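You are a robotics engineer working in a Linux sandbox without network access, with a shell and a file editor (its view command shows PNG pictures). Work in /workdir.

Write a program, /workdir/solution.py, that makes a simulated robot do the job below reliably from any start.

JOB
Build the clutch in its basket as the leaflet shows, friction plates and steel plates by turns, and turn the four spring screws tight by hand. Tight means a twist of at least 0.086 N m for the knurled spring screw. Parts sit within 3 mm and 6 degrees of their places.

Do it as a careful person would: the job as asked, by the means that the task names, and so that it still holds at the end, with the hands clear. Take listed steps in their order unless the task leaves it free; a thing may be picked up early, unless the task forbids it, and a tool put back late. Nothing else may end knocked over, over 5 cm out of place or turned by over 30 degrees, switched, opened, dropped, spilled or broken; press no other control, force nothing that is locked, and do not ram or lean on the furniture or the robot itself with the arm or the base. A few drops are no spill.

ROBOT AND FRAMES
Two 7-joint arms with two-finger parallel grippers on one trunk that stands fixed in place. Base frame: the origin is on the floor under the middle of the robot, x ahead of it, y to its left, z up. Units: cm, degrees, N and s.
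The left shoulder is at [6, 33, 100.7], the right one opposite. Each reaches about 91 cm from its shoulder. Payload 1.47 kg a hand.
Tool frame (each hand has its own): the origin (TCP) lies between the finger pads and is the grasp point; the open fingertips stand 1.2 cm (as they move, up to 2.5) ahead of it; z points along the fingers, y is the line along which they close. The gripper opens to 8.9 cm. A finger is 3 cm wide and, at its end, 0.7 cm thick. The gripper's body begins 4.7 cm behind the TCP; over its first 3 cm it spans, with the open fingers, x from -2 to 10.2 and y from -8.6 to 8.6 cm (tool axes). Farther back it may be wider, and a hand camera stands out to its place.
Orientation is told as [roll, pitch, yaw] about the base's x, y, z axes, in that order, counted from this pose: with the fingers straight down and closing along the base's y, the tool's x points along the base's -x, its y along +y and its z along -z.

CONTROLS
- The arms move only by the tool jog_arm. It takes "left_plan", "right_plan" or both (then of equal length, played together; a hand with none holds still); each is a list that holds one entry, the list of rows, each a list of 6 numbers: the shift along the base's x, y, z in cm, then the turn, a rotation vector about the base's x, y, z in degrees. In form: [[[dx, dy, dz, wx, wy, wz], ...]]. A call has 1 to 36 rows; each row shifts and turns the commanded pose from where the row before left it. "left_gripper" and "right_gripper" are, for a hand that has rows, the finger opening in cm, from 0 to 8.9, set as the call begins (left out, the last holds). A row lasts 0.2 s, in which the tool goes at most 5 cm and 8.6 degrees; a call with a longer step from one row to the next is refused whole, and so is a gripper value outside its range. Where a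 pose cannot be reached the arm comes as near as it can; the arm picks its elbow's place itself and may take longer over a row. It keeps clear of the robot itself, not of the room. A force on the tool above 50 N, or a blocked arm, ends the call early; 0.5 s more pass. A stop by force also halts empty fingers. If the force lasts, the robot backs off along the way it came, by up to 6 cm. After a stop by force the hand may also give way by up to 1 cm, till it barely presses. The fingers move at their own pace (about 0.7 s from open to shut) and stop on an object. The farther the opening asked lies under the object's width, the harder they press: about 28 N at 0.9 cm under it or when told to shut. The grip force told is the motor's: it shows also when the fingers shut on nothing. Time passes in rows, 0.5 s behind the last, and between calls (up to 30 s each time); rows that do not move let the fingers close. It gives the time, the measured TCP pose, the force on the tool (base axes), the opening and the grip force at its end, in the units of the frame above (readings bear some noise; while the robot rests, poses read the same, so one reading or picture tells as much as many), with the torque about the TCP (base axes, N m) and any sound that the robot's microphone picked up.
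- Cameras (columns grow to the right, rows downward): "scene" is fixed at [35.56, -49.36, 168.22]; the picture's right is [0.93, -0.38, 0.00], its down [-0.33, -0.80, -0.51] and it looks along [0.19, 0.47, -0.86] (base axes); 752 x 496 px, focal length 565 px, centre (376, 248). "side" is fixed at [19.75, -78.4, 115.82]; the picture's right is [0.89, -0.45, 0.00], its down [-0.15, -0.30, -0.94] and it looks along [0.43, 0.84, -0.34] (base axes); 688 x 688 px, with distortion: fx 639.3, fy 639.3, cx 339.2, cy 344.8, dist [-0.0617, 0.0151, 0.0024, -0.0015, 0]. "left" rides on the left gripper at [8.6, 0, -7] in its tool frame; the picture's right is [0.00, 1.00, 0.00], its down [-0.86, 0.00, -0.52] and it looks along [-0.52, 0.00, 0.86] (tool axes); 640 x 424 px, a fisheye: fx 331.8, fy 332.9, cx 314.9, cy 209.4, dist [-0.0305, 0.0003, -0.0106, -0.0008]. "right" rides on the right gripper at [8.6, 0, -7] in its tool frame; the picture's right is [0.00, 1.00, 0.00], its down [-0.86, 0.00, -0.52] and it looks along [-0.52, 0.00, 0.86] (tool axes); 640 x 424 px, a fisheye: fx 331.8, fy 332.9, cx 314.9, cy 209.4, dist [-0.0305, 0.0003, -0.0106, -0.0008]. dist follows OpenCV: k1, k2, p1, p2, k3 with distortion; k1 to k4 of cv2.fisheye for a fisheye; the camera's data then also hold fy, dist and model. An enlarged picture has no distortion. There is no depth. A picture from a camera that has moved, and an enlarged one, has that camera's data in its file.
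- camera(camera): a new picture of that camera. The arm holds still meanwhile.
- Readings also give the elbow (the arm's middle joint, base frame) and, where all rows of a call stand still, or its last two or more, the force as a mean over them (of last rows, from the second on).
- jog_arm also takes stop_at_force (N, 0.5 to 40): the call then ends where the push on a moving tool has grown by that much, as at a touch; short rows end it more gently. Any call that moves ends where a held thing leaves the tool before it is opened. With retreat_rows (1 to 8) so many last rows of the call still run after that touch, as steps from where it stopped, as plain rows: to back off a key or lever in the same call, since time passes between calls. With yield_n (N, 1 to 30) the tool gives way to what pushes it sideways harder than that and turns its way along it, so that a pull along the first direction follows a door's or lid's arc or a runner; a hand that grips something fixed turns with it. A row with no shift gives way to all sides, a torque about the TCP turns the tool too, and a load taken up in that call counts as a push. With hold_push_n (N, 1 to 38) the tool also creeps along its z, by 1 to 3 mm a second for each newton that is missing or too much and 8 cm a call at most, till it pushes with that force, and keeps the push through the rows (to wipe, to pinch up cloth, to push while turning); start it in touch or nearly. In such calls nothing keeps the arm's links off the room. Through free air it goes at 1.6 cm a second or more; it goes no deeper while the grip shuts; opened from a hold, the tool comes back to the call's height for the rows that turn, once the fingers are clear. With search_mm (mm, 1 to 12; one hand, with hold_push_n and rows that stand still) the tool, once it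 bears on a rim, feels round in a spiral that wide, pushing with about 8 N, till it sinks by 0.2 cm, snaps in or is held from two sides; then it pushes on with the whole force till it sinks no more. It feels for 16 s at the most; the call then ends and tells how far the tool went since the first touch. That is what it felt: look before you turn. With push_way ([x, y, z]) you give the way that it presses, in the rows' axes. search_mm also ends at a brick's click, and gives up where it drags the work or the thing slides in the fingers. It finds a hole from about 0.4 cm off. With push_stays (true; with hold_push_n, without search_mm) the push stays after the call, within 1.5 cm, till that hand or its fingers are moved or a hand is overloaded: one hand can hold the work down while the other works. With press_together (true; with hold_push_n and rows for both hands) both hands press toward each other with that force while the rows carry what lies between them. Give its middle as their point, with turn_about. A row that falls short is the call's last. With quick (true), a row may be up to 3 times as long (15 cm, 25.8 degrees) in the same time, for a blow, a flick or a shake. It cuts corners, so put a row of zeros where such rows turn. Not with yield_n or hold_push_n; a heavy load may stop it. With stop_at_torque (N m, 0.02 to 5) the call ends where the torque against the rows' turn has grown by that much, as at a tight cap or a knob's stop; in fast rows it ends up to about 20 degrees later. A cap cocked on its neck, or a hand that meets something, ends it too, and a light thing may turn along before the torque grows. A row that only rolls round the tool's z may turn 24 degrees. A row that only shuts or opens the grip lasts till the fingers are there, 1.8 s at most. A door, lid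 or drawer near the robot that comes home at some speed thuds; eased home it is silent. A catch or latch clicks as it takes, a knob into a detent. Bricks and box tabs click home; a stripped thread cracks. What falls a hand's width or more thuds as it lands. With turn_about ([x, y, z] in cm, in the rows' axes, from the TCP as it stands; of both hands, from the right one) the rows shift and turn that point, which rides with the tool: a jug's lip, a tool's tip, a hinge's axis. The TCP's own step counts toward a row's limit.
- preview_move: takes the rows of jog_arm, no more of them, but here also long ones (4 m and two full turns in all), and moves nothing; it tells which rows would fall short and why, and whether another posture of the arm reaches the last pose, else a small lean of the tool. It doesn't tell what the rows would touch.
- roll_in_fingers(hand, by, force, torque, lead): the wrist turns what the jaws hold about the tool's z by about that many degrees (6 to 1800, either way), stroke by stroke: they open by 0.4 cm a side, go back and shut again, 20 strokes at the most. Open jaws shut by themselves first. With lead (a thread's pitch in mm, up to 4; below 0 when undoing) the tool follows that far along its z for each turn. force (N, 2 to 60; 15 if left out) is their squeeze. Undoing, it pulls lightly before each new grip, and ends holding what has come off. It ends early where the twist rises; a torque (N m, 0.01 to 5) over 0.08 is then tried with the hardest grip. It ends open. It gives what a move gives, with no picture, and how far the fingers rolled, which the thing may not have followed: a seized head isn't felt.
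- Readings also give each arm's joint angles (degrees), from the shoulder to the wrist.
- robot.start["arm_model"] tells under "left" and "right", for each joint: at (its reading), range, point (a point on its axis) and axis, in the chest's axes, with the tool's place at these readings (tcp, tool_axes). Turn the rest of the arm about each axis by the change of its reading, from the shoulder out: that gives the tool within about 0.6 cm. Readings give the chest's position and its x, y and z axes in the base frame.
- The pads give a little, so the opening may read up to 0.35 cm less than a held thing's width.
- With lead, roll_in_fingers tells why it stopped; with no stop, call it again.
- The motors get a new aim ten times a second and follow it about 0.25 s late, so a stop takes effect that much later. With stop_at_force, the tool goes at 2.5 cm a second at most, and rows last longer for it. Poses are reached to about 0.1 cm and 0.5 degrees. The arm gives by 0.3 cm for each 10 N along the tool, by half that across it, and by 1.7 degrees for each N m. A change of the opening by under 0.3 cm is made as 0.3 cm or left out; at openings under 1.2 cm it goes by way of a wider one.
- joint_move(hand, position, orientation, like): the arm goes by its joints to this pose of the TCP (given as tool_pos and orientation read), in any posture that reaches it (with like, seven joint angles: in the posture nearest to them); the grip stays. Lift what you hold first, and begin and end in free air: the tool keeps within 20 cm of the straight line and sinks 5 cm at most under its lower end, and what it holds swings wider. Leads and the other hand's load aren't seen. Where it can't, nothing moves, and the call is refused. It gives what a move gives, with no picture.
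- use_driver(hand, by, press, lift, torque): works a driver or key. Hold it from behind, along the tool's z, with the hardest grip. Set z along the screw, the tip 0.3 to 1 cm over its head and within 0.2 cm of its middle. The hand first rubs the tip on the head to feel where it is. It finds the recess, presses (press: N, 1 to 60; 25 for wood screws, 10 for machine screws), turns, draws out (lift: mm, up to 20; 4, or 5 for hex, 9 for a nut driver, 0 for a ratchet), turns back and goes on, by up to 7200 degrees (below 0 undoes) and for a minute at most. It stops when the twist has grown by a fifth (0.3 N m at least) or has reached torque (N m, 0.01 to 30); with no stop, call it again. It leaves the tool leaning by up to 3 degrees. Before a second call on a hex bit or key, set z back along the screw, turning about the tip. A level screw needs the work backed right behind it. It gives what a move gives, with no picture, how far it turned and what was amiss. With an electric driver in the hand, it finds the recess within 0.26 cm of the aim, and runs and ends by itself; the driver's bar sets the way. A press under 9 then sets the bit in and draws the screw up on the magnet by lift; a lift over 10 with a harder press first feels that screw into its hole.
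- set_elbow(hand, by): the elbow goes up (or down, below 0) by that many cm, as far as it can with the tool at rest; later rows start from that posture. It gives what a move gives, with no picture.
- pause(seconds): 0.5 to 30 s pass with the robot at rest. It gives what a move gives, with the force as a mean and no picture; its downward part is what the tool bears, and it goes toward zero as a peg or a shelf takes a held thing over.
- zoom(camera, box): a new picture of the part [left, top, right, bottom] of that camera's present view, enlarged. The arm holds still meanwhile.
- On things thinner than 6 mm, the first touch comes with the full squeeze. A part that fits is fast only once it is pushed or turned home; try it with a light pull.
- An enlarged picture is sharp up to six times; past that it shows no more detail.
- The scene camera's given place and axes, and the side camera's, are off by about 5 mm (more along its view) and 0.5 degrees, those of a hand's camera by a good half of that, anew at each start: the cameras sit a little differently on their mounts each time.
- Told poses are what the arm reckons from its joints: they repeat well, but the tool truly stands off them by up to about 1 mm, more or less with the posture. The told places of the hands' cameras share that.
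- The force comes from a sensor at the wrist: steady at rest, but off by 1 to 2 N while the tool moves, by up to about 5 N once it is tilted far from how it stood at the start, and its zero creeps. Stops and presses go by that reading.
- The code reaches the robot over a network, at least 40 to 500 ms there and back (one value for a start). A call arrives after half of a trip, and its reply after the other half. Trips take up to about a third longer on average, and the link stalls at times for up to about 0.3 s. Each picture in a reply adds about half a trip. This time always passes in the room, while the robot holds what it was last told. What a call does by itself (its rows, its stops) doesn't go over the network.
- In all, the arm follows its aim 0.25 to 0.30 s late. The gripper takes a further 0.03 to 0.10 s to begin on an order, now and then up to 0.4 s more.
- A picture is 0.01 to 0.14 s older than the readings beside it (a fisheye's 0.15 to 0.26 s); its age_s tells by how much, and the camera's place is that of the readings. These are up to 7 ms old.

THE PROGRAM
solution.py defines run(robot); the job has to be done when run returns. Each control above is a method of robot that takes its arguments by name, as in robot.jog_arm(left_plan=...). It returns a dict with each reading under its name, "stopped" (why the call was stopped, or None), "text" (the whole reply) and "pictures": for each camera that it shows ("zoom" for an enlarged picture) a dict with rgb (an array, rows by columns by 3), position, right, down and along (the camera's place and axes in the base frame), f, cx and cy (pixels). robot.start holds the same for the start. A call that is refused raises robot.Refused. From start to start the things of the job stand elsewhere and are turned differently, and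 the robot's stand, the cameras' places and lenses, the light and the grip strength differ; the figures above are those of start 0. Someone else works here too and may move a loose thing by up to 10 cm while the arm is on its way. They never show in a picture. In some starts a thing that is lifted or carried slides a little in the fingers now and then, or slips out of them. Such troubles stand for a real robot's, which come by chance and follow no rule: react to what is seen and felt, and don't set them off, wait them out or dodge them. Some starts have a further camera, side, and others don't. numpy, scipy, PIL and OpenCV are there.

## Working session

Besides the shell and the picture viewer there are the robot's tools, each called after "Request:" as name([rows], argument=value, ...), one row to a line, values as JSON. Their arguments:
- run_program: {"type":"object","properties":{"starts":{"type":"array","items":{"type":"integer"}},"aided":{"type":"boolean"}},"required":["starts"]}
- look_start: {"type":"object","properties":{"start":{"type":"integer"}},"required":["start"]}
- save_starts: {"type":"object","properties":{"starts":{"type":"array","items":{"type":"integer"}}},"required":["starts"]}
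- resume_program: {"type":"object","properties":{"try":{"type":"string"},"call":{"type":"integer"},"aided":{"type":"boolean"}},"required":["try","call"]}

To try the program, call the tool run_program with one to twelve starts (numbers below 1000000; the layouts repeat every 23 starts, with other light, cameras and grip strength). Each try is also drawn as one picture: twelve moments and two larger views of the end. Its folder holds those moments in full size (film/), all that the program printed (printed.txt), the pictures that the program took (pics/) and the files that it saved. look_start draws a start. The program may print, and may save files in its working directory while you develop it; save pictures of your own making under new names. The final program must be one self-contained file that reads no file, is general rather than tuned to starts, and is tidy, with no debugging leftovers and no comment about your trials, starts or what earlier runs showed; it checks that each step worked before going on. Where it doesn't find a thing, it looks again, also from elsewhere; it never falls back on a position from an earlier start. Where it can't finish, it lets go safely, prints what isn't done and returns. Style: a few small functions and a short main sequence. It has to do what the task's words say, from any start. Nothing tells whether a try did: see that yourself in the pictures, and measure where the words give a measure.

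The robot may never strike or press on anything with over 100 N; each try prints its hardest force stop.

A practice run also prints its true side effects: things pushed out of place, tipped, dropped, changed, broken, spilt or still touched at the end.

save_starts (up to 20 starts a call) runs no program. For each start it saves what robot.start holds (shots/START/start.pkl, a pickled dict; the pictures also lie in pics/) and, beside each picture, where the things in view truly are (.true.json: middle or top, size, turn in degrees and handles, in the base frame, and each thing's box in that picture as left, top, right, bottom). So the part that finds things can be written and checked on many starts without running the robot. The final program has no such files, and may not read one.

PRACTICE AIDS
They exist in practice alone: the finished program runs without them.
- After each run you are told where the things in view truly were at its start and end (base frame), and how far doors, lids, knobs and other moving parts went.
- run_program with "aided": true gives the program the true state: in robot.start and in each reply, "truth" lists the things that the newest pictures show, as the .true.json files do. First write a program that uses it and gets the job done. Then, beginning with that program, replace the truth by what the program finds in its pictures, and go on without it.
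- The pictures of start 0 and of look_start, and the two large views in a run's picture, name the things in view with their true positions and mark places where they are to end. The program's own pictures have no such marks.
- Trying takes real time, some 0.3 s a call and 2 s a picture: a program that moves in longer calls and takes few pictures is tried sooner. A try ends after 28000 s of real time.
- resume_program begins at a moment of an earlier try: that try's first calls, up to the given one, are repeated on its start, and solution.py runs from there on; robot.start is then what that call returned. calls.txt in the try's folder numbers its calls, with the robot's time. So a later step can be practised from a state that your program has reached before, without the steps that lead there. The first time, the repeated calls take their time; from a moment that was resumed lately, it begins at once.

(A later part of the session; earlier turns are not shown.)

```bash
cd /workdir && cat src/d_fit.py src/e_parts.py src/f_basket.py
```

```text
# ---------------------------------------------------------------- fitting models to pictures
# An outline has a row for each of its points: the point and the edge's direction there.
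# A stiffness holds a fit back along and about the fitted thing's own x, y and z.

LOOSE = np.repeat([0.003, 0.0002], 3)
UPRIGHT = np.array([0.003, 0.003, 0.01, 0.05, 0.05, 0.0002])
LEVEL = np.array([0.003, 0.003, 0.003, 1, 1, 0.0002])
LYING = np.array([0.03, 0.003, 0.003, 0.0002, 0.01, 0.05])
RESTING = np.repeat([0.05, 0.005], 3)
PINCHED = np.array([0.01, 0.01, 0.01, 0.002, 0.0004, 0.0004])


def arc(radius, angles, centre=(0, 0, 0)):
    angles = np.array(angles, float)
    return np.c_[centre + radius * heading(angles), heading(angles + 90)]


def segment(a, b, count):
    return np.c_[np.linspace(a, b, count), np.tile(unit(np.subtract(b, a)), (count, 1))]


def around(count, *pieces, first=0):
    """Outline pieces, repeated evenly round the z axis."""
    rows = np.vstack(pieces).reshape(-1, 3)
    return np.vstack([apply(pose(turn=Z * (first + 360 * k / count)), rows) for k in range(count)]).reshape(-1, 6)


def solid_outline(cylinders, eye):
    """What shows of a stack of cylinders (bottom, top, radius) from a point: rims and flanks."""
    rows = []
    for low, high, radius in cylinders:
        rows += [arc(radius, np.arange(0, 360, 12 / radius), Z * height) for height in (low, high)]
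        flank = np.degrees(np.arccos(min(1, radius / np.hypot(*eye[:2]))))
        for side in radius * heading(bearing(eye) + np.array([flank, -flank])):
            rows.append(segment(side + Z * low, side + Z * high, int((high - low) / 0.14) + 2)[1:-1])
    rows = np.vstack(rows)
    rays = rows[:, None, :3] + unit(eye - rows[:, None, :3]) * np.arange(0.06, 3, 0.06)[:, None]
    out, up = np.hypot(rays[..., 0], rays[..., 1]), rays[..., 2]
    inside = [(out < radius - 0.02) & (up > low + 0.01) & (up < high - 0.01) for low, high, radius in cylinders]
    return rows[~np.any(inside, axis=(0, 2))]


def find_edges(view, outline, T, reach):
    """Looks across an outline at pose T for the best edge within reach.

    Gives the outline's points that have one and, in the camera's frame, the normals of the
    planes through the camera and those edges.
    """
    seen = inverse(view.pose) @ T
    points, along = apply(seen, outline[:, :3]), outline[:, 3:] @ seen[:3, :3].T
    across, steps = unit(np.cross(along, points)), np.linspace(-reach, reach, 41)
    where = view.pixels(points[:, None] + steps[:, None] * across[:, None]).astype(np.float32)
    profile = cv2.remap(view.tones, where, None, cv2.INTER_LINEAR, borderMode=cv2.BORDER_REPLICATE)
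    blur = max(1.5, 30 * seen[2, 3] / view.picture["f"] / reach)
    contrast = np.linalg.norm(ndimage.gaussian_filter1d(profile, blur, axis=1, order=1, mode="nearest"), axis=2) * blur
    best = (contrast * (1 - 0.5 * (steps / reach) ** 2)).argmax(1)
    found = (contrast.max(1) > 0.016) & (abs(where[:, 20] / view.rgb.shape[1::-1] - 0.5) < 0.49).all(1)
    return outline[found, :3], unit(np.cross(along, points + steps[best, None] * across))[found]


def edge_misses(T, views, edges):
    return np.concatenate([(apply(inverse(view.pose) @ T, points) * normals).sum(1)
                           for view, (points, normals) in zip(views, edges)])


def fit(shape, views, T, reaches, stiffness=LOOSE):
    """Lays a shape on the pictures' edges, from pose T on; gives its pose and the share of its outline that fits.

    The shape gives its outline as seen from a point.
    """
    def residuals(step):
        return np.r_[edge_misses(start @ pose(step[:3], step[3:]), views, edges), np.tile(step * stiffness, 20)]

    start, step = T, np.zeros(6)
    for reach in reaches:
        outlines = [shape(apply(inverse(T), view.pose[:3, 3])) for view in views]
        edges = [find_edges(view, outline, T, reach) for view, outline in zip(views, outlines)]
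        step = least_squares(residuals, step, loss="cauchy", f_scale=reach / 5, x_scale=[1, 1, 1, 15, 15, 15],
                             max_nfev=6).x
        T = start @ pose(step[:3], step[3:])
    return T, np.sum(abs(edge_misses(T, views, edges)) < reach / 2.7) / sum(map(len, outlines))


def alignment(shape, views, T):
    """How far the pictures' edges run along a shape's outline at pose T (up to 1) or across it (down to -1)."""
    scores = []
    for view in views:
        eye = apply(inverse(T), view.pose[:3, 3])
        points, along = np.hsplit(shape(eye), 2)
        rays = unit(points - eye)
        across = unit(np.cross(along, rays))
        strip = points + np.linspace(-0.06, 0.06, 7)[:, None, None] * across
        ends = [[view.sample(view.tones, apply(T, strip + way * step))[..., 2] for step in (0.03, -0.03)]
                for way in (across, np.cross(rays, across))]
        change_across, change_along = (((ahead - behind) ** 2).mean(0) for ahead, behind in ends)
        scores += list((change_across - change_along) / (change_across + change_along + 0.015 ** 2))
    return np.mean(scores)


def best_fit(shape, views, starts, reaches):
    """The best of the fits from several starts (each a pose and a stiffness), and its score of up to 1."""
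    fits = [fit(shape, views, T, reaches, stiffness) for T, stiffness in starts]
    return max(((T, (quality + alignment(shape, views, T)) / 2) for T, quality in fits), key=lambda found: found[1])


# ---------------------------------------------------------------- the clutch and its parts
# The basket's frame stands on the table under its middle. A plate's frame lies in its top
# face, a spring's in its middle, a screw's under its flange; z is their axis, upward when built in.

ALL_ROUND = np.arange(0, 360, 20)
POSTS = 2.7 * heading(np.array([45, 135, 315, 225]))
POST_TOP = 7.4
SPRING_SEATED, SCREW_LOOSE, SCREW_TIGHT = 6.7, 8.45, 7.85
LEAFLET_HALF = 21
BASE_OUTLINE = around(4, segment([8.5, -8, 0.7], [8.5, 8, 0.7], 25))
HUB_OUTLINE = np.vstack([
    around(4, arc(0.316, ALL_ROUND, [2.7, 0, POST_TOP]), arc(0.55, ALL_ROUND, [2.7, 0, POST_TOP]), first=45),
    arc(3.54, np.arange(0, 360, 6), Z * 4.75), arc(1.31, ALL_ROUND, Z * 3.73)])

Grip = namedtuple("Grip", "cost pose width")
ROUGH = 4
SHUT = -9


def pinches(lean, level, width, aside=0, back=0, cost=0, about=np.eye(4)):
    """The two grips, camera to either side, across a part's axis, with the tool leaning from it toward the part's x.

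    The axis passes between the pads at this level, aside of their middle and back from their end.
    """
    tool = about @ pose(Z * level, Y * lean) @ FINGERS_DOWN @ pose([-aside, 0, back - fingertip(width)])
    return [Grip(cost, tool @ pose(turn=Z * roll), width) for roll in (0, 180)]


def end_pinches(leans, level, width, turn=0):
    """Grips from a part's top end; a leaning pad is set aside, so that its low corner stays near that level."""
    return [grip for lean in leans for grip in pinches(
        lean, level + 0.5 * np.tan(np.radians(lean)), width, -0.65 * np.sign(lean), 0, lean / 20, pose(turn=Z * turn))]


def rough_pinches(cylinders):
    """Grips that only serve to move a lying part: at any turn and lean, wherever the pads cover its widest points."""
    corners = np.array([(0, side * radius, z) for *ends, radius in cylinders for z in ends for side in (1, -1)])
    grips = []
    for turn in np.arange(-67.5, 91, 22.5):
        about = pose(turn=Y * 90) @ pose(turn=Z * turn)
        span = corners @ about[:3, 1]
        touches = np.array([corners[abs(span - end) < 0.02].mean(0) for end in (span.min(), span.max())])
        about[:3, 3], width = touches.mean(0), np.ptp(span)
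        for lean, aside, back in lattice(range(-42, 43, 14), (-0.9, -0.6, 0, 0.6, 0.9), (0.4, 0.6, 0.8)):
            pair = pinches(lean, 0, width, aside, back, 0, about)
            x, _, z = apply(inverse(pair[0].pose), touches).T
            cover = min(1.5 - abs(x).max(), fingertip(width) - z.max(), 0.6)
            cost = ROUGH + abs(wrap(turn, 90)) / 30 + abs(lean) / 30 + abs(aside) / 2 + 10 * (0.6 - cover)
            grips += [grip._replace(cost=cost) for grip in pair if cover > 0.2]
    return grips


class Part:
    """A kind of part.

    period: the turn after which it looks the same; side: the hand on whose side it is laid out
    material, band, face: its colour, the radii between which that shows from above, and points that show it
    radius, hull, covers: its size, points round it, and the radii between which it hides the table
    spread: the angle from which it is viewed to either side
    approach, hold, release: the fingers' opening, told from the grip's width; drops: heights to let it go from
    """

    @cached_property
    def symmetries(self):
        return [pose(turn=Z * turn) for turn in range(0, 360, self.period)]


class Plate(Part):
    """A flat part with a band of its material to be spotted by."""
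    radius, spread, drops = 6.1, 16, np.linspace(0, 2.4, 16)
    hull, face = arc(6.1, ALL_ROUND, -Z * 0.8)[:, :3], arc(4.9, range(0, 360, 7))[:, :3]

    def shape(self, eye):
        return self.outline

    def lying(self, point, course):
        return pose(point + Z * self.thickness, Z * course)

    def guesses(self, point, ground):
        return [(pose(point, Z * yaw), LOOSE) for yaw in np.arange(0, self.period, 7.5)]

    def landings(self):
        """Poses, told from its seat, in which it may come to rest there: home, caught all round or on one side."""
        caught = [pose(Z * up, Z * self.period * turn) for up in (0.9, 1.8) for turn in (-0.25, 0, 0.25, 0.5)]
        return [np.eye(4)] + caught + [pose(Z * 0.6, 7 * heading(way)) for way in range(0, 360, 45)]

    def is_loose(self, point):
        """Whether such a part at this point, told in the basket's frame, has not been built in."""
        return np.hypot(*point[:2]) > 3

    def lies_in(self, T):
        """Whether pose T, told from a seat, is that seat."""
        return np.hypot(*T[:2, 3]) < 0.3 and abs(T[2, 3]) < 0.25 and tilt(T) < 2.5


class Ring(Plate):
    """A plate that is held from inside, by spreading the fingers."""
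    approach, hold, release = -1.0, 0.4, -0.4
    band, covers = (4.45, 5.35), (3.75, 6.3)

    def grips(self, height):
        depth = min(height - 0.05, 0.56)
        return [grip for lean in (0, 7, 13) for turn, width in self.holds for grip in pinches(
            lean, -depth - lean / 100, width, cost=lean / 7, about=pose(turn=Z * turn))]


class FrictionPlate(Ring):
    name, material, side, period, thickness = "friction plate", "lining", "left", 45, 0.3
    holds = [(turn, 6.72) for turn in range(0, 45, 5)]
    outline = around(
        8, arc(4.33, np.arange(0, 45, 9)), arc(5.45, (12, 19, 26, 33)), segment([6.04, -0.4, 0], [6.04, 0.4, 0], 2),
        segment([5.6, 0.59, 0], [5.9, 0.59, 0], 3), segment([5.6, -0.59, 0], [5.9, -0.59, 0], 3))


class SteelPlate(Ring):
    name, material, side, period, thickness = "steel plate", "steel", "right", 30, 0.13
    holds = [(0, 6.56), (15, 6.5)]
    outline = around(
        12, arc(5.45, (0, 7.5, 15, 22.5)), arc(4.34, (10, 15, 20)), segment([3.99, -0.15, 0], [3.99, 0.15, 0], 2),
        segment([4.08, 0.3, 0], [4.24, 0.3, 0], 2), segment([4.08, -0.3, 0], [4.24, -0.3, 0], 2))


class PressurePlate(Plate):
    name, material, side, period, thickness = "pressure plate", "red", "left", 90, 0.75
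    approach, hold, release = 1.4, SHUT, 0.35
    band, covers = (4.3, 5.35), (0, 6)
    outline = around(4, arc(5.44, np.arange(0, 90, 5)), arc(0.6, ALL_ROUND, [2.7, 0, 0.05]),
                     arc(0.9, (0, 18, 36, 54, 72), Z * 1.3), first=45)

    def grips(self, height):
        return end_pinches((0, 12, 22), 0.45, 2.2, 45)


class SmallPart(Part):
    """A round part that may stand or lie."""
    radius, spread, period = 1.7, 22, 10
    approach, hold, release = 1.0, SHUT, 0.8
    side, band, covers = "right", (0, 0.9), (0, 1)
    hull = lattice((-1, 1), (-1, 1), (-1.5, 1.1))

    def shape(self, eye):
        return solid_outline(self.cylinders, eye)

    def landings(self):
        leaning = [pose(self.foot, 13 * heading(way)) @ pose(-self.foot) for way in range(0, 360, 60)]
        return [pose(Z * up) for up in (0, -0.6, 0.6)] + leaning

    def is_loose(self, point):
        return np.hypot(*(POSTS - point).T[:2]).min() > 1.2

    def lying(self, point, course):
        """The pose in which it lies on the ground at this point; its x is up."""
        return frame(point + Z * self.lying_height, heading(course) - Z * self.lying_slope, Z)


class Spring(SmallPart):
    name, material, drops = "spring", "dark", np.linspace(0.3, 0.9, 13)
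    cylinders = [(-1.05, 1.05, 0.88), (1.04, 1.05, 0.68)]
    face, foot = np.vstack([arc(0.78, ALL_ROUND, Z * height)[:, :3] for height in (-0.8, 1)]), -Z
    lying_height, lying_slope = 0.88, 0
    symmetries = [pose(turn=X * flip) @ pose(turn=Z * turn) for flip in (0, 180) for turn in range(0, 360, 10)]

    def guesses(self, point, ground):
        return ([(pose(middle), UPRIGHT) for middle in (ground + Z * 1.1, point)]
                + [(self.lying(ground, course), LYING) for course in range(-90, 90, 20)])

    def grips(self, height):
        grips = end_pinches((0, 12, 22, 35), 0.25, 1.75) + pinches(90, 0.2, 1.75, -1.5, 0.55, 1)
        return grips + rough_pinches(self.cylinders)

    def lies_in(self, T):
        return np.hypot(*T[:2, 3]) < 0.4 and abs(T[2, 3]) < 0.8 and abs(T[2, 2]) > 0.95


class Screw(SmallPart):
    name, material, drops = "screw", "gold", np.linspace(0, 0.6, 13)
    cylinders = [(-1.5, 0, 0.27), (0, 0.175, 0.975), (0.175, 1.15, 0.85), (1.14, 1.15, 0.31)]
    lying_height, lying_slope = 0.97, 0.14
    face, foot = np.vstack([arc(0.7, ALL_ROUND, Z * height)[:, :3] for height in (0.3, 0.7)]), -Z * 1.55

    def guesses(self, point, ground):
        return ([(pose(point - Z * down), UPRIGHT) for down in (0.3, 0.7, 1.1)]
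                + [(frame(ground + Z * 1.15, -Z), UPRIGHT)]
                + [(self.lying(ground - 0.5 * heading(course), course), LYING) for course in range(0, 360, 15)])

    def grips(self, height):
        """By the head, clear of the flange, which would cock it; or roughly, by the flange, the ends or the shank."""
        grips = end_pinches((0, 12, 22, 35, 45), 0.35, 1.68) + pinches(90, 0.42, 1.68, -1.5, 0.57, 1)
        grips += pinches(94, 0.42, 1.68, -1.5, 0.62, 1.6)
        for lean in (98, 115, 130):
            grips += pinches(lean, 0.35 + 0.53 * np.tan(np.radians(lean - 90)), 1.68, -1.5, 0.7, lean / 40)
        for lean in (98, 115, 130, 145):
            grips += pinches(lean, -0.65, 0.56, 1.0, 0.2, ROUGH + 1)
        return grips + rough_pinches(self.cylinders)

    def lies_in(self, T):
        tip = apply(T, self.foot) - self.foot
        return np.hypot(*tip[:2]) < 0.35 and tip[2] < 0.3 and tilt(T) < 25


FRICTION, STEEL, PRESSURE, SPRING, SCREW = FrictionPlate(), SteelPlate(), PressurePlate(), Spring(), Screw()
STACK = [(FRICTION, 3.87), (STEEL, 4.0), (FRICTION, 4.32), (STEEL, 4.45), (FRICTION, 4.77), (PRESSURE, 5.5)]


# ---------------------------------------------------------------- finding the basket

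def level_grid(centre, half, step):
    """A square of points about centre, as a 2D array."""
    ticks = np.arange(-half, half + step / 2, step)
    return lattice(ticks, ticks, [0]).reshape(len(ticks), len(ticks), 3) + centre


def share(image, window):
    """For each place, the mean of an image over a window about it."""
    return cv2.filter2D(image, -1, window / np.float32(window.sum()), borderType=cv2.BORDER_CONSTANT)


def spot_basket(views):
    """The likeliest pose of the basket's square base: not table, with table round it."""
    best, window = (0, None), level_grid(0, 10.4, 0.4)
    for height in np.arange(66, 84.0, 1.5):
        grid = level_grid([58, 5, height + 0.8], 48, 0.4)
        bare = [view.sample(view.shows["table"], grid) for view in views]
        for yaw in range(-45, 45, 5):
            size = abs(apply(pose(turn=-Z * yaw), window)).max(-1)
            score = sum(share(each, abs(size - 9.2) < 0.7) - share(each, abs(size - 7.6) < 0.7) for each in bare)
            if score.max() > best[0]:
                best = score.max(), pose(grid.reshape(-1, 3)[score.argmax()] - Z * 0.8, Z * yaw)
    return best[1] if best[0] > 0.4 * len(views) else None


def spot_leaflet(views, basket):
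    """The middle of the leaflet's foot, in the basket's frame: a strip where the table ends."""
    grid = level_grid(X * 20, 33, 0.3)
    bare = np.max([view.sample(view.shows["table"], apply(basket, grid)) for view in views], axis=0)
    x, y, _ = level_grid(0, 24, 0.3).transpose(2, 0, 1)
    foot = (abs(x - 0.7) < 0.8) & (abs(y) < LEAFLET_HALF)
    score = share(bare, (abs(x) < 1.5) & ~foot) - share(bare, foot)
    return grid.reshape(-1, 3)[np.argmax(score * (abs(grid - X * 20).max(-1) < 10))]


def calibrate(hand, views, guess):
    """Finds the basket, and how the hand's camera truly sits, from pictures of the basket from several sides."""
    starts = [(guess @ pose(shift), LEVEL) for shift in lattice((-1, 1), (-1, 1), (-2, 0, 2))] + [(guess, LEVEL)]
    guess = best_fit(lambda eye: BASE_OUTLINE, views, starts, (2, 1.5, 1, 0.7, 0.5))[0]
    told, good, edges = hand.camera, [], []
    for view in views:
        base = fit(lambda eye: BASE_OUTLINE, [view], guess, (1, 0.7, 0.5), LEVEL)[0]
        starts = [(base @ pose(shift), UPRIGHT) for shift in level_grid(0, 0.4, 0.2).reshape(-1, 3)]
        T, score = best_fit(lambda eye: HUB_OUTLINE, [view], starts, (0.2, 0.12, 0.08))
        if score > 0.55:
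            good.append(view)
            edges.append(find_edges(view, HUB_OUTLINE, T, 0.08))
    if len(good) < 3:
        return False

    def residuals(x):
        hand.camera, hand.basket = told @ pose(x[:3], x[3:6]), frame(guess[:3, 3] + x[6:9], Z, heading(x[9]))
        return np.r_[edge_misses(hand.basket, good, edges), np.tile(x[:6] * 0.04, 200)]

    x = np.r_[np.zeros(9), bearing(guess[:3, 0])]
    for scale in (0.4, 0.04):
        x = least_squares(residuals, x, loss="cauchy", f_scale=scale).x
    return np.mean(abs(residuals(x)[:-1200]) < 0.06) > 0.6
```

```bash
cd /workdir && cat src/g_motion.py src/h_search.py
```

```text
# ---------------------------------------------------------------- moving about the bench

CLUTTER = 3.6
HOVER = 4.5
LINK = 7.5
NO_LOAD = np.zeros((0, 3))
DETOURS = sorted(lattice((0, -15, 15), (0, -3, -7, -12, -20, -30), (0, 20, 40)), key=np.linalg.norm)


class Bench:
    """What stands fixed on the table, in the basket's frame: the basket with its parts, the leaflet, the wall."""

    def __init__(self):
        self.hands, self.failed = [], []
        self.leaflet, self.pillars = X * 14, np.array([[0, 0, 5.8, 4.8]])
        self.add(5.8 * heading(np.arange(0, 360, 12)), 0.45, 5.45)
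        self.add(POSTS, 0.55, POST_TOP)
        self.add(lattice((-7.3, 7.3), (-7.3, 7.3), [0]), 0.8, 1.4)

    def add(self, places, radius, top):
        self.pillars = np.unique(np.vstack([self.pillars, [[x, y, radius, top] for x, y, _ in places]]), axis=0)

    def floor(self, points, margin):
        """How high things reach under these points, or within their margins."""
        x, y, radius, top = self.pillars.T[:, :, None]
        pillars = (top * (np.hypot(points[:, 0] - x, points[:, 1] - y) < radius + margin)).max(0)
        return np.maximum(pillars, 0.8 * (abs(points[:, :2]).max(1) < 8.5 + margin))

    def from_leaflet(self, points):
        """How far these points keep from the leaflet, which leans back, and from the wall behind it."""
        behind, beside, up = (points - self.leaflet).T
        leaflet = np.max([abs(beside) - LEAFLET_HALF, (up - 2 * behind - 1) / np.sqrt(5), up - 27.5], axis=0)
        return np.minimum(leaflet, 18.5 - behind)


def gap(hand, T, opening, clutter=0, load=NO_LOAD):
    """How much room there is round the gripper and its load with the tool at T, over clutter of this height."""
    points = hand_points(round(opening, 1))
    margin = np.r_[np.maximum(0.1, 0.05 * (-points[:, 2])), np.full(len(load), 0.8)]
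    points = apply(inverse(hand.basket) @ T, np.vstack([points, load]))
    least = np.min(np.minimum(points[:, 2] - clutter, hand.bench.from_leaflet(points) - 0.2 - clutter / 3) - margin)
    return least if least < -2 else min(least, np.min(points[:, 2] - margin - hand.bench.floor(points, margin)))


def arm_gap(hand, joint_points):
    """How much room there is round the forearm: to the bench, and to the other arm where that is parked."""
    forearm = np.linspace(joint_points[3], joint_points[5], 5)
    points, mirrored = apply(inverse(hand.basket), forearm), forearm * [1, -1, 1] - hand.shoulder
    over = points[:, 2] - np.maximum(hand.bench.floor(points, LINK), CLUTTER)
    across = mirrored @ heading(-65 * np.sign(hand.shoulder[1])) - LINK
    return np.min([over, hand.bench.from_leaflet(points), across, np.hypot(*mirrored.T[:2]) - 17]) - LINK


def strain(hand, T, opening, clutter=0):
    """How awkward pose T is for the arm; infinite where it is out of reach or would touch something."""
    stretch = hand.stretch(T)
    joints = hand.solve(T) if stretch < 64 and gap(hand, T, opening, clutter) >= 0 else None
    if joints is None or arm_gap(hand, hand.chain(joints)[2]) < 0:
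        return np.inf
    return (joints[6] / 150) ** 2 + (joints[4] / 120) ** 2 + max(0, stretch - 58) / 5


def route(hand, goal, opening, load):
    """Tool poses on a way to these joint angles, joint by joint, with the least detour that keeps clear."""
    start, best = hand.solve(hand.pose), (np.inf, None, None)
    if start is None or abs(start[6] - hand.joints[6]) > 90:
        start = hand.joints
    change = goal - start
    for turn, lift, fold in DETOURS:
        detour = np.array([turn, lift, 0, fold, 0, 0, 0])
        count = int(max(abs(change[3:]).max() / 6.5, np.max(abs(change[:3]) + 4 * abs(detour[:3])) / 3)) + 3
        way = [hand.chain(start + change * s + detour * min(1, 4 * s, 4 - 4 * s)) for s in np.linspace(0, 1, count)]
        gaps = np.array([min(gap(hand, T, opening, CLUTTER, load), arm_gap(hand, points), 0) for T, _, points in way])
        lacks = np.maximum(np.linspace(gaps[0], gaps[-1], count) - gaps, 0)
        cost = np.linalg.norm(detour) / 20 + lacks.sum()
        best = min(best, (cost, [T for T, _, _ in way[1:-1]], lacks.max()), key=lambda option: option[0])
        if best[0] <= np.linalg.norm(detour) / 20 + 1e-6:
            break
    if best[2] > 2:
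        raise Trouble("the arm finds no clear way")
    return best[1]


def swing(hand, T, opening=None, load=NO_LOAD):
    """Takes the tool to pose T through free air."""
    goal = hand.solve(T)
    if goal is None:
        raise Trouble("a pose is out of reach")
    if not hand.follow(route(hand, goal, max(hand.opening, opening or 0), load) + [T], opening, pace=4.8):
        raise Trouble("the arm was stopped on its way")
    hand.right_posture(goal)
    if abs(step_between(hand.pose, T) / np.repeat([0.3, 1], 3)).max() > 1:
        hand.follow([T])
    if distance(hand.pose, T) > 1:
        raise Trouble("the arm fell short")


def park(hand):
    outward = heading(25 * np.sign(hand.shoulder[1]))
    T = frame(hand.shoulder + 40 * outward, -Z, outward)
    if distance(hand.pose, T) > 3:
        swing(hand, T)


def travel(hand, T, opening=None, load=NO_LOAD):
    """Gets the other arm out of the way, then goes to pose T."""
    for other in hand.bench.hands:
        if other is not hand:
            park(other)
    swing(hand, T, opening, load)


def look_from(hand, point, away, out, across=0, twist=0):
    """Points the open hand at a point from this far away, leaning out and across about so; tells whether it could."""
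    about = pose(point, Z * bearing(point - hand.shoulder)) @ pose(turn=X * across)
    changes = lattice((0, 10, -10, 20, -20, 30, -35), (0, 35, -35, 70, -70, 105, -105), [0])
    for more_out, turn, _ in sorted(changes, key=lambda change: abs(change[0]) + abs(change[1]) / 3):
        T = about @ pose(turn=Z * turn) @ pose(turn=-Y * (out + more_out)) @ frame(Z * away, -Z, heading(twist))
        sight = apply(inverse(hand.basket), np.linspace((T @ hand.camera)[:3, 3], point, 12)[:-2])
        if hand.bench.from_leaflet(sight).min() > 1.5 and strain(hand, T, 8.9, CLUTTER + 1) < np.inf:
            with suppress(Trouble):
                travel(hand, T, 8.9)
            return distance(hand.pose, T) < 1
    return False


def lower(hand, T, force=5):
    """Goes to pose T, slowly at the end, unless it is twice stopped by a touch; gives how far it is still off."""
    for _ in range(2):
        above = hand.pose[2, 3] - T[2, 3]
        heights = np.r_[np.arange(above - 0.5, 1.5, -0.5), np.arange(1.4, -0.1, -0.2)]
        hand.follow([raised(T, height) for height in heights[heights < above]] or [T], stop_at_force=force)
        if distance(hand.pose, T) < 0.3:
            break
    return distance(hand.pose, T)


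def rise(hand, height=HOVER):
    return hand.follow([raised(hand.pose, 1), raised(hand.pose, height)], pace=0.8)


# ---------------------------------------------------------------- finding the parts

Found = namedtuple("Found", "hand pose views")


def spot_scores(part, views, grid):
    """For each point of a level grid, how well the part's material fills its band there, and ends there."""
    inner, outer = part.band
    out = np.hypot(*level_grid(0, outer + 1.4, grid[1, 0, 0] - grid[0, 0, 0]).T[:2])
    seen = np.mean([view.sample(view.shows[part.material], grid) for view in views], axis=0) ** 2
    return share(seen, (out >= inner) & (out <= outer)) - 1.5 * share(seen, abs(out - outer - 1) < 0.3)


def on_bench(hand, points):
    """The places on the bench that lie under these points."""
    told = apply(inverse(hand.basket), points.reshape(-1, 3))
    near = abs(told[:, :2]).max(1) < 8.5
    told[:, 2] = 0
    told[near, 2] = np.minimum(hand.bench.floor(told[near], 0), 5.5)
    return apply(hand.basket, told).reshape(points.shape)


def candidates(part, view):
    """The places in an overview where a loose part seems to lie, the likeliest first; none behind a built one."""
    hand = view.hand
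    grid = on_bench(hand, level_grid(hand.basket[:3, 3], 66, 0.25)) + Z * 1.4
    score = ndimage.gaussian_filter(spot_scores(part, [view], grid), 1)
    peaks = (score == ndimage.maximum_filter(score, 9)) & (score > 0.22)
    bench = view.sample(view.shows["table"], grid) + (grid[..., 2] > hand.basket[2, 3] + 2)
    peaks &= ndimage.uniform_filter(bench, int(8 * part.radius) + 16) > 0.3
    peaks &= np.hypot(*(grid - view.pose[:3, 3]).T[:2]).T < 40
    places = grid[peaks][np.argsort(-score[peaks])]
    eye, *told = apply(inverse(hand.basket), np.vstack([view.pose[:3, 3], places]))
    sights = [np.linspace(point, point + (eye - point) * (9 - point[2]) / (eye - point)[2], 12) for point in told]
    return [place for place, sight in zip(places, sights)
            if hand.bench.from_leaflet(sight[0]) > 0 and all(map(part.is_loose, sight))]


def showing(part, views, T):
    """The share of a part's face at pose T that shows its material."""
    return np.mean([view.sample(view.shows[part.material], apply(T, part.face)[None]) for view in views])


def close_views(hand, point, radius, spread):
    """Enlarged pictures of a place from two sides, as far as the hand can get there."""
    sides = spread * np.array([1, -1, 0, 2, -2])
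    views = (hand.look(point, radius) for across in sides if look_from(hand, point, 11, 24, across))
    return list(itertools.islice(views, 2))


def slanting(part, views, point):
    """The pose near a point, at any slant, in which a plate's band shows its material and its surround does not."""
    band, surround = (np.vstack([arc(radius, ALL_ROUND)[:, :3] for radius in radii])
                      for radii in (part.band, part.band[1] + np.array([0.5, 1.2])))
    masks = [cv2.GaussianBlur(np.float32(view.shows[part.material]), (0, 0), 4) for view in views]

    def misfit(x):
        turns = Rotation.from_rotvec(x[3:].T @ [X, Y], degrees=True).as_matrix()
        return sum(sign * view.sample(mask, point + x[:3].T[:, None] + points @ turns.transpose(0, 2, 1)).mean(1)
                   for view, mask in zip(views, masks) for sign, points in ((-1, band), (1, surround)))

    x = differential_evolution(misfit, [(-4, 4), (-4, 4), (-3, 5), (-60, 60), (-60, 60)], popsize=60, maxiter=60,
                               tol=0.001, seed=0, polish=False, updating="deferred", vectorized=True).x
    return pose(point + x[:3], x[3:] @ [X, Y]) @ pose(Z * part.thickness / 2)


def make_out(part, views, point, starts=()):
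    """The pose of the part that close views show near a point, or None."""
    if part is PRESSURE:
        leaning = slanting(part, views, point)
        starts = [*starts, *((leaning @ pose(turn=Z * yaw), LOOSE) for yaw in range(0, part.period, 10))]
    grids = np.array([level_grid(point + Z * height, part.radius + 3.5, 0.12) for height in np.arange(-1, 2.6, 0.25)])
    scores = np.array([spot_scores(part, views, grid) for grid in grids]) * (np.hypot(*(grids - point).T[:2]).T < 2.2)
    if scores.max() > 0.15:
        middle = grids.reshape(-1, 3)[scores.argmax()]
        starts = [*starts, *part.guesses(middle, on_bench(views[0].hand, middle))]
    if starts:
        T, score = best_fit(part.shape, views, starts, (0.4, 0.3, 0.2, 0.12, 0.08))
        return T if score > 0.42 and showing(part, views, T) > 0.3 else None


def inspect(hand, part, point, starts=()):
    """Looks closely from two sides for the part near a point; gives what it found, or None."""
    views = close_views(hand, point, part.radius + 2.5, part.spread)
    T = make_out(part, views, point, starts) if views else None
    return None if T is None else Found(hand, T, views + [hand.look()])


def overview(hand, x=10, y=24):
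    """A picture from high over a place, told from the basket, on the hand's own side; None where it can't get there."""
    place = apply(hand.basket, np.array([x, y * np.sign(hand.shoulder[1]), 0]))
    return hand.look() if look_from(hand, place, 30, 28) else None


def overviews(hand):
    """Yields pictures of one stretch of the table after another, and at last of the basket's base."""
    for x, y in ((10, 24), (24, 32), (-2, 4), (4, 42)):
        yield from filter(None, [overview(hand, x, y)])
    yield from close_views(hand, apply(hand.basket, Z * 6), 12, 22)


def search(bench, part):
    """Yields the loose parts of a kind as it finds them, first on the side where they belong."""
    for hand in sorted(bench.hands, key=lambda hand: hand.side != part.side):
        tried = []
        for view in overviews(hand):
            for point in candidates(part, view)[:6]:
                if all(np.linalg.norm(point - other) > 2 for other in tried):
                    tried.append(point)
                    found = inspect(hand, part, point)
                    if found and part.is_loose(apply(inverse(hand.basket), found.pose[:3, 3])):
                        yield found
```

```bash
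cd /workdir && cat src/i_handle.py src/j_main.py; cat dev/hook.py
```

```text
# ---------------------------------------------------------------- choosing a grip

Plan = namedtuple("Plan", "cost hand pose grip goal")
NO_PLAN = Plan(np.inf, None, None, None, None)
EASY = 6


def cheapest(plans):
    return min(plans, key=lambda plan: plan.cost, default=NO_PLAN)


def room_in(clear, step):
    """For each place of a grid, how far it is from the edge of the clear places; below zero outside them."""
    clear = ndimage.binary_closing(clear, iterations=round(0.3 / step))
    return step * (ndimage.distance_transform_edt(clear) - ndimage.distance_transform_edt(~clear))


def surroundings(part, found):
    """Maps of the room round a part: between all things, and over the flat ones."""
    grid = level_grid(found.pose[:3, 3] * [1, 1, 0] + Z * found.hand.basket[2, 3], 15, 0.15)
    out = np.hypot(*level_grid(0, 15, 0.15).T[:2])
    known = (out >= part.covers[0]) & (out < part.covers[1])
    known |= abs(apply(inverse(found.hand.basket), grid)[..., :2]).max(-1) < 8.8

    def seen(material, height):
        return np.max([view.sample(view.shows[material], grid + Z * height) for view in found.views], axis=0) > 0.5

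    return (room_in(known | seen("table", 0.7) & seen("table", 1.4), 0.15),
            room_in(known | seen("table", 2) | seen("flat", 2), 0.15))


def crowding(found, rooms, T, opening):
    """How near the low parts of the gripper at pose T come to the things round a part."""
    points = apply(T, hand_points(round(opening, 1)))
    height = points[:, 2] - found.hand.basket[2, 3]
    x, y = np.clip((points - found.pose[:3, 3]).T[:2] / 0.15 + 100.5, 0, 200).astype(int)
    room = np.where(height < 2.3, rooms[0][x, y], rooms[1][x, y])
    return np.max(np.maximum(0.45 - room, 0) * np.select([height < 1.6, height < CLUTTER], [10, 4]))


def awkwardness(hand, T, opening):
    """The strain at pose T and over it, and more where something went wrong near that pose before."""
    cost = strain(hand, T, opening)
    if cost < np.inf:
        cost = max(cost, strain(hand, raised(T, HOVER), opening))
    apart = [np.linalg.norm(step_between(T, other) / np.repeat([4, 25], 3)) for other in hand.bench.failed]
    return cost + 3 * np.exp(np.negative(apart)).sum()


def letting_go(hand, part, grip, goals):
    """The cheapest of the goals at which a part in this grip can be let go: its cost, and the part's pose then."""
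    best, opening = (np.inf, None), grip.width + part.release
    for cost, goal in goals:
        T = hand.basket @ goal @ grip.pose
        in_reach = cost < best[0] and T[2, 2] < 0.2 and hand.stretch(T) < 64
        if in_reach and gap(hand, raised(T, part.drops[-1]), opening) >= 0:
            drop = next(drop for drop in part.drops if gap(hand, raised(T, drop), opening) >= 0)
            cost += drop + awkwardness(hand, raised(T, drop), opening)
            best = min(best, (cost, raised(goal, drop)), key=lambda option: option[0])
    return best


def plan(part, found, goals, roughest=np.inf):
    """The cheapest way for the hand that found a part to take it to one of the goals."""
    hand, rooms, options, best = found.hand, surroundings(part, found), [], NO_PLAN
    grips = [grip for grip in part.grips(found.pose[2, 3] - hand.basket[2, 3]) if grip.cost < roughest]
    for (number, grip), T in itertools.product(enumerate(grips), found.pose @ part.symmetries):
        tool, opening = T @ grip.pose, grip.width + part.approach
        sunk = max(0, -0.09 - gap(hand, tool, opening)) if tool[2, 2] < -0.55 and hand.stretch(tool) < 64 else np.inf
        if sunk < 0.25:
            cost = grip.cost + sunk * (6 if grip.cost < ROUGH else 12) + crowding(found, rooms, tool, opening)
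            options.append((cost, number, T, raised(tool, sunk)))
    ending = lru_cache(None)(lambda number: letting_go(hand, part, grips[number], goals))
    for cost, number, T, tool in sorted(options, key=lambda option: option[0]):
        grip = grips[number]._replace(pose=inverse(T) @ tool)
        if cost < best.cost:
            cost += awkwardness(hand, raised(tool, 0.1), grip.width + part.approach)
        if cost < best.cost:
            best = cheapest([best, Plan(cost + ending(number)[0], hand, T, grip, ending(number)[1])])
    return best


def free_goals(hand, part):
    """Places on the bare table to lay a part on and take it up again with ease; its top points away from the arm."""
    view, goals = overview(hand), []
    if view is None:
        return goals
    grid = level_grid(hand.basket[:3, 3] + Z * 0.7, 60, 0.4)
    room = room_in(view.sample(view.shows["table"], grid) > 0.5, 0.4) - part.radius
    costs = np.maximum(3.5 - room, 0) + abs(np.hypot(*(grid - hand.shoulder).T[:2]).T - 52) / 10 + 9 * (room < 1)
    while len(goals) < 24 and costs.min() < 5:
        place = grid.reshape(-1, 3)[costs.argmin()] - Z * 0.7
        course = bearing(place - hand.shoulder)
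        cost = costs.min() + awkwardness(hand, frame(place + 4 * (Z + heading(course)), -Z, heading(course)), 3)
        if cost < np.inf:
            goals += [(cost + abs(turn) / 120, inverse(hand.basket) @ part.lying(place, course + turn))
                      for turn in range(-180, 180, 30)]
        costs[np.hypot(*(grid - place).T[:2]).T < 8] = np.inf
    return goals


def plans(part, found, seat):
    """Yields ways to a part's seat for one hand, then the other; then ways to a handier place, which cost more."""
    seats = [(0, T) for T in seat @ part.symmetries]
    yield plan(part, found, seats, ROUGH)
    other = next(hand for hand in found.hand.bench.hands if hand is not found.hand)
    point = found.pose[:3, 3]
    also = other.stretch(frame(point, -Z)) < 64 and inspect(other, part, point, [(found.pose, LOOSE)])
    if also:
        yield plan(part, also, seats, ROUGH)
    for each in filter(None, () if isinstance(part, Ring) else (found, also)):
        yield plan(part, each, free_goals(each.hand, part))


def choose(part, finds, seat):
    """The first easy way to bring on one of the parts that are found, or else the cheapest."""
    best = NO_PLAN
    for found in finds:
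        for option in plans(part, found, seat):
            best = cheapest([best, option])
            if best.cost < EASY:
                return best
        if best.cost < EASY + ROUGH:
            break
    if best is NO_PLAN:
        raise Trouble(f"no {part.name} is to be seen where it can be gripped")
    return best


# ---------------------------------------------------------------- picking and placing

def refit(hand, part, held):
    """Looks at a plate in the hand, which may have shifted there, and gives its pose in the tool frame."""
    if isinstance(part, SmallPart):
        return held
    T = hand.pose @ held
    view = hand.look(T[:3, 3], part.radius + 1.2)
    near, far = (0.15, 0.1, 0.08), (0.5, 0.3, 0.2, 0.12, 0.08)
    T, quality = max((fit(part.shape, [view], T, reaches, PINCHED) for reaches in (near, far)), key=lambda f: f[1])
    if quality < 0.5 or showing(part, [view], T) < 0.15:
        raise Trouble(f"the {part.name} is not in the hand as it should be")
    return inverse(hand.pose) @ T


def pinched(held):
    """The pose in the tool frame that a round part takes when the pads close on it."""
    x, _, z, origin = held[:3].T
    if abs(z[1]) > 0.7:
        return held
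    return frame(origin * [1, 0, 1], z * [1, 0, 1], x)


def reach_for(hand, part, T, grip):
    """Brings the hand over a part and makes sure that it still lies at pose T; gives the picture."""
    travel(hand, raised(T @ grip.pose, HOVER), grip.width + part.approach)
    view = hand.look(T[:3, 3], part.radius + 1.2)
    if fit(part.shape, [view], T, (0.2, 0.15, 0.1), RESTING)[1] < 0.4 or showing(part, [view], T) < 0.3:
        raise Trouble(f"the {part.name} has been moved")
    return view


def way_out(part, T, view):
    """The shift that draws a ring out from under the pressure plate, where that lies on its edge."""
    rim = arc(6.2, range(0, 360, 3))[:, :3]
    covered = view.sample(view.shows["red"], apply(T, rim)[None])[0] > 0.5
    if isinstance(part, Ring) and covered.any():
        return -1.5 * unit(T[:3, :3] @ rim[covered].mean(0))
    return np.zeros(3)


def pick(hand, part, T, grip, aside):
    """Takes up the part at pose T from over it, first a little aside; gives its pose in the tool frame."""
    if lower(hand, T @ grip.pose) > 0.3:
        raise Trouble(f"the fingers met something on their way to the {part.name}")
    hand.set_fingers(grip.width + part.hold)
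    if part.hold == SHUT and not (grip.width - 0.3 if grip.cost < ROUGH else 0.25) < hand.opening < grip.width + 0.3:
        raise Trouble(f"the grip on the {part.name} is {hand.opening} cm wide")
    held = inverse(hand.pose) @ T
    path = [pose(shift) @ hand.pose for shift in (Z * 0.5, Z * 0.7 + aside, Z * HOVER + aside)]
    if not hand.follow(path, pace=0.8):
        raise Trouble(f"the {part.name} did not come up")
    return refit(hand, part, pinched(held) if isinstance(part, SmallPart) else held)


def place(hand, part, held, goal):
    """Brings a held part to a goal in the basket's frame."""
    onto_post = np.hypot(*goal[:2, 3]) < 5 and not isinstance(part, Ring)
    goal = hand.basket @ goal
    travel(hand, raised(goal @ inverse(held), HOVER), load=apply(held, part.hull))
    end = goal @ inverse(refit(hand, part, held))
    hand.follow([raised(end, HOVER - 1)], pace=0.5)
    if lower(hand, end, 4) > 0.3 and onto_post:
        hand.jog(np.zeros((5, 6)), hold_push_n=5, search_mm=4, push_way=[0, 0, -1])
        if hand.pose[2, 3] - end[2, 3] > 0.3 or distance(hand.pose, end) > 1:
            raise Trouble(f"the {part.name} does not go onto its post")


def put_back(hand, T, open_width):
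    """Sets whatever the hand holds down again where it was taken up, with the tool at T."""
    holding = hand.opening > 0.25 and abs(hand.opening - open_width) > 0.4
    if holding and distance(hand.pose, T) > 0.5:
        if distance(hand.pose, raised(T, HOVER)) > HOVER:
            rise(hand)
            with suppress(Trouble):
                travel(hand, raised(T, HOVER))
        lower(hand, T)


def move(part, plan):
    """Carries out a plan. Where that fails, it puts the part back and notes the pose that failed."""
    _, hand, T, grip, goal = plan
    trying = T @ grip.pose
    view = reach_for(hand, part, T, grip)
    try:
        held = pick(hand, part, T, grip, way_out(part, T, view))
        trying = hand.basket @ goal @ grip.pose
        place(hand, part, held, goal)
    except Trouble:
        hand.bench.failed.append(trying)
        put_back(hand, T @ grip.pose, grip.width + part.approach)
        raise
    finally:
        hand.set_fingers(grip.width + part.release)
        rise(hand)


# ---------------------------------------------------------------- the job

def find_basket(bench):
    """Finds the basket and the leaflet roughly, from where the hands stand or from farther to the sides."""
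    views = [hand.first_view for hand in bench.hands]
    for _ in range(3):
        guess = spot_basket(views)
        if guess is not None:
            bench.leaflet = spot_leaflet(views, guess)
            return guess
        for hand in bench.hands:
            hand.follow([pose([-3, 6 * np.sign(hand.shoulder[1]), 4]) @ hand.pose])
        views = [hand.look() for hand in bench.hands]
    raise Trouble("the basket is not to be seen")


def gauge(hand, guess):
    """Looks at the basket from several sides, to find it exactly and to gauge the hand's camera on it."""
    hub, views, side = apply(guess, Z * 4), [], np.sign(hand.shoulder[1])
    out = np.clip(1.6 * (np.hypot(*(hub - hand.shoulder)[:2]) - 60), 0, 30)
    for away in (13, 11, 16):
        ways = [(away + 4, out), (away, out, 0, 110), (away, out, 0, -110),
                (away, out + 25), (away, out + 5, -30 * side)]
        views += [hand.look(hub, 10) for way in ways if look_from(hand, hub, *way)]
        if calibrate(hand, views, guess):
            return
    raise Trouble("the basket is not clear to see")


def survey(bench):
    left, right = bench.hands
    left.basket = right.basket = find_basket(bench)
    views = []
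    for hand in bench.hands:
        gauge(hand, left.basket)
        views.append(overview(hand) or hand.first_view)
    bench.leaflet = spot_leaflet(views, left.basket)


def check(bench, part, goal):
    """Looks how a part has come to rest that was to go to a goal in the basket's frame, first with the nearer hand."""
    for hand in sorted(bench.hands, key=lambda hand: distance(hand.pose, hand.basket @ goal)):
        T = hand.basket @ goal
        found = inspect(hand, part, T[:3, 3], [(T @ landing, LOOSE) for landing in part.landings()])
        if found:
            return found


def build_in(bench, part, seat, look_first=False):
    """Sees to it that a part sits in its seat; gives how high it sits. Both are told in the basket's frame."""
    goal, bench.failed = seat, []
    for _ in range(12):
        try:
            found = look_first and check(bench, part, goal)
            if found and part.lies_in(inverse(found.hand.basket @ seat) @ found.pose):
                return found.pose[2, 3] - found.hand.basket[2, 3]
            plan = choose(part, [found] if found else search(bench, part), seat)
            look_first, goal = True, plan.goal if distance(plan.goal, seat) > 5 else seat
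            move(part, plan)
        except Trouble as trouble:
            print(f"{trouble}; looking again")
            goal = seat
    raise Trouble(f"a {part.name} is not in its place")


def roll(hand, torque):
    """Turns the screw between the fingers; tells whether its twist rose to this torque."""
    for _ in range(4):
        reply = hand.read(hand.call("roll_in_fingers", hand=hand.side, by=1800, force=15, torque=torque, lead=1))
        if "stopped" in reply["text"]:
            return "rose to the torque" in reply["text"]
    return False


def tighten(bench, place):
    """Turns the screw that stands at this place; tells whether it got tight."""
    grips = [pose(place, Z * turn) @ pinches(0, 0.35, 1.7)[0].pose for turn in (45, 135, 225, 315)]
    ways = [(hand, hand.basket @ grip) for hand in bench.hands for grip in grips]
    hand, T = min(ways, key=lambda way: strain(way[0], raised(way[1], HOVER), 3.6))
    try:
        travel(hand, raised(T, HOVER), 3.6)
        return lower(hand, T) < 0.4 and roll(hand, 0.12) and roll(hand, 0.14)
    except Trouble as trouble:
        print(f"{trouble}; trying again")
        return False
    finally:
        hand.set_fingers(3)
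        rise(hand)


def lay_plate(bench, part, top):
    build_in(bench, part, pose(Z * top))
    if part is PRESSURE:
        bench.add([0 * Z], 5.8, 5.6)
        bench.add([0 * Z], 1.1, 6.85)


def set_spring(bench, post, look_first=False):
    build_in(bench, SPRING, pose(post + Z * SPRING_SEATED), look_first)
    bench.add([post], 0.9, 7.85)


def set_screw(bench, post, *later_posts):
    """Makes sure that the bare springs still sit, puts a screw in and turns it down till it is tight."""
    for bare in (post, *later_posts):
        set_spring(bench, bare, look_first=True)
    seat = pose(post + Z * (SCREW_LOOSE + 0.05))
    height = build_in(bench, SCREW, seat)
    for _ in range(4):
        tight = tighten(bench, post + Z * np.clip(height, SCREW_TIGHT, SCREW_LOOSE))
        height = build_in(bench, SCREW, seat, look_first=True)
        if tight and height < SCREW_TIGHT + 0.3:
            bench.add([post], 1, 9)
            return
    raise Trouble("a screw is not tight")


def run(robot):
    bench = Bench()
    bench.hands = [Hand(robot, side, bench) for side in ("left", "right")]
    to_do = [("finding the basket", survey, ())]
    to_do += [(part.name, lay_plate, (part, top)) for part, top in STACK]
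    to_do += [(f"spring {n + 1}", set_spring, [POSTS[n]]) for n in range(4)]
    to_do += [(f"screw {n + 1}", set_screw, POSTS[n:]) for n in range(4)]
    try:
        while to_do:
            _, step, arguments = to_do[0]
            step(bench, *arguments)
            del to_do[0]
        print("The clutch is built and its four screws are tight.")
    except Trouble as trouble:
        print(f"Giving up: {trouble}. Not done: {', '.join(name for name, _, _ in to_do)}.")
    for hand in bench.hands:
        with suppress(Trouble):
            park(hand)


# ======== dev hook
import pickle as _pk, time as _time, traceback as _tb
np.set_printoptions(precision=2, suppress=True, linewidth=170)
_S = dict(n=0, truth=[], t=0, recs=[], views={})
def _log(*a):
    with open('log.txt', 'a') as f: print('[%d %.0fs]' % (_S['n'], _S['t']), *a, file=f)
class _Robot:
    def __init__(s, r): s.r = r; s.start = r.start; s.Refused = r.Refused
    def __getattr__(s, name):
        def call(**kw):
            _S['n'] += 1
            try: rep = getattr(s.r, name)(**kw)
            except s.r.Refused as e: _log('REFUSED', name, e); raise
            _S['t'] = rep.get('time', _S['t'])
            if rep.get('truth'): _S['truth'] = rep['truth']
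            extra = [l[:230] for l in rep['text'].split('\n') if not l.startswith(('left_', 'right_', 'time', 'chest')) and 'joints allow' not in l]
            if name not in ('zoom', 'camera', 'set_elbow') and (rep['stopped'] or name != 'jog_arm' or extra): _log('  ', name, extra)
            return rep
        return call
def _near(p, word):
    c = [t for t in _S['truth'] if word in t['name'] and ('screw' not in t['name'] or word == 'screw') and 'block' not in t['name'] and 'centre' in t]
    if not c: return ''
    t = min(c, key=lambda t: np.linalg.norm(np.array(t['centre']) - p))
    return 'err %s true tilt %s' % (p - t['centre'], t.get('tilt'))
_C = {'friction plate': -.15, 'steel plate': -.1, 'pressure plate': .3, 'spring': 0, 'screw': -.2}
def _desc(part, T):
    c = apply(T, Z * _C[part.name]); return '%s tilt %.0f %s' % (c, tilt(T), _near(c, part.name))
_vi = View.__init__
def _view_init(s, picture, hand):
    _vi(s, picture, hand); s.call = _S['n']
    if picture is not hand.robot.start['pictures'][hand.side]: _S['views'][s.call] = dict(side=hand.side, tool=s.tool, opening=s.opening, picture={k: v for k, v in picture.items() if k != 'rgb'}, truth=_S['truth'])
View.__init__ = _view_init
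def _wrap(name, after):
    f = globals()[name]
    def g(*a, **k):
        t0 = _time.process_time(); n0 = _S['n']
        try: r = f(*a, **k)
        except Trouble as e: _log(name, 'TROUBLE', e); _S['recs'].append((name + '!', n0, _S['n'], [x for x in a if isinstance(x, np.ndarray)])); raise
        after(r, _time.process_time() - t0, n0, *a, **k); return r
    globals()[name] = g
_q = []
_wrap('fit', lambda r, dt, n0, *a, **k: _q.append(r[1]))
def _best():
    q = max(_q, default=0); s = _sh[-1] if _sh else -1; _q.clear(); _sh.clear(); return 'q%.2f s%.2f' % (q, s)
_sh = []
_wrap('showing', lambda r, *a, **k: _sh.append(r))
def _ins(r, dt, n0, hand, part, point, *a, **k):
    _log('inspect', hand.side[0], part.name, _best(), _desc(part, r.pose) if r else ('NONE at', point), '%.1fs' % dt)
    _S['recs'].append(('inspect', n0, _S['n'], part.name, point, r and r.pose, a, k.get('starts')))
_wrap('inspect', _ins)
def _ref(r, dt, n0, hand, part, held):
    if not isinstance(part, SmallPart): _log('  refit', _best(), 'moved', step_between(held, r), _desc(part, hand.pose @ r)); _S['recs'].append(('refit', n0, _S['n'], part.name, hand.pose @ held, hand.pose @ r))
_wrap('refit', _ref)
def _rf(r, dt, n0, hand, part, T, grip): _log('  reach_for', _best(), _desc(part, T), 'out', way_out(part, T, r)); _S['recs'].append(('reach', n0, _S['n'], part.name, T, grip.pose))
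_wrap('reach_for', _rf)
_wrap('pick', lambda *a, **k: None); _wrap('place', lambda *a, **k: None); _wrap('put_back', lambda *a, **k: _log('put_back')); _wrap('choose', lambda *a, **k: None)
def _plan(r, dt, n0, part, found, goals, roughest=None):
    if r.hand is None: _log('plan', found.hand.side[0], 'none', 'direct' if roughest else 'relay', '%.1fs' % dt); return
    _log('plan', r.hand.side[0], 'total %.1f grip %.1f crowd %.1f w%.2f lean %.0f goal %s' % (r.cost, r.grip.cost, crowding(found, surroundings(part, found), r.pose @ r.grip.pose, r.grip.width + part.approach), r.grip.width, angle_between(r.grip.pose[:3, 2], -Z), r.goal[:3, 3]), '%.1fs' % dt)
_wrap('plan', _plan)
def _rt(r, dt, n0, hand, goal, opening, load):
    if len(load) and r:
        P = np.array([apply(inverse(hand.basket) @ T, load.mean(0)) for T in r]); _log('  carry from', P[0], 'min', P.min(0), 'max', P.max(0), 'rows', len(P), 'first out', np.argmax(P[:, 0] < -15))
_wrap('route', _rt)
_wrap('lower', lambda r, dt, n0, hand, *a, **k: _log('  lower off %.2f' % r, 'F', hand.force, 'j', hand.joints.round()))
def _cal(r, dt, n0, hand, views, guess):
    _log('calibrate', hand.side, r, len(views), hand.basket[:3, 3], hand.camera[:3, 3], np.round(sorted(_q)[::-1][:40:4], 2)); _q.clear(); _S[hand.side] = dict(camera=hand.camera, basket=hand.basket, colour=hand.table_colour); _S['bench'] = hand.bench
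_wrap('calibrate', _cal)
def _sw(r, dt, n0, hand, T, *a, **k):
    e = step_between(hand.pose, T)
    if abs(e / np.repeat([.15, .7], 3)).max() > 1: _log('  swing miss', hand.side[0], e, hand.joints.round())
_wrap('swing', _sw)
_wrap('candidates', lambda r, dt, n0, part, view: _log('candidates', part.name, [p[:2].round().tolist() for p in r[:5]]))
_run = run
def run(robot):
    try: _run(_Robot(robot))
    except Exception: _log(_tb.format_exc()); print(_tb.format_exc()[-100:])
    _pk.dump(dict(recs=_S['recs'], views=_S['views'], left=_S.get('left'), right=_S.get('right'), leaflet=_S['bench'].leaflet if 'bench' in _S else None, model={k: v for k, v in robot.start.items() if k != 'pictures'}), open('recs.pkl', 'wb'))
```

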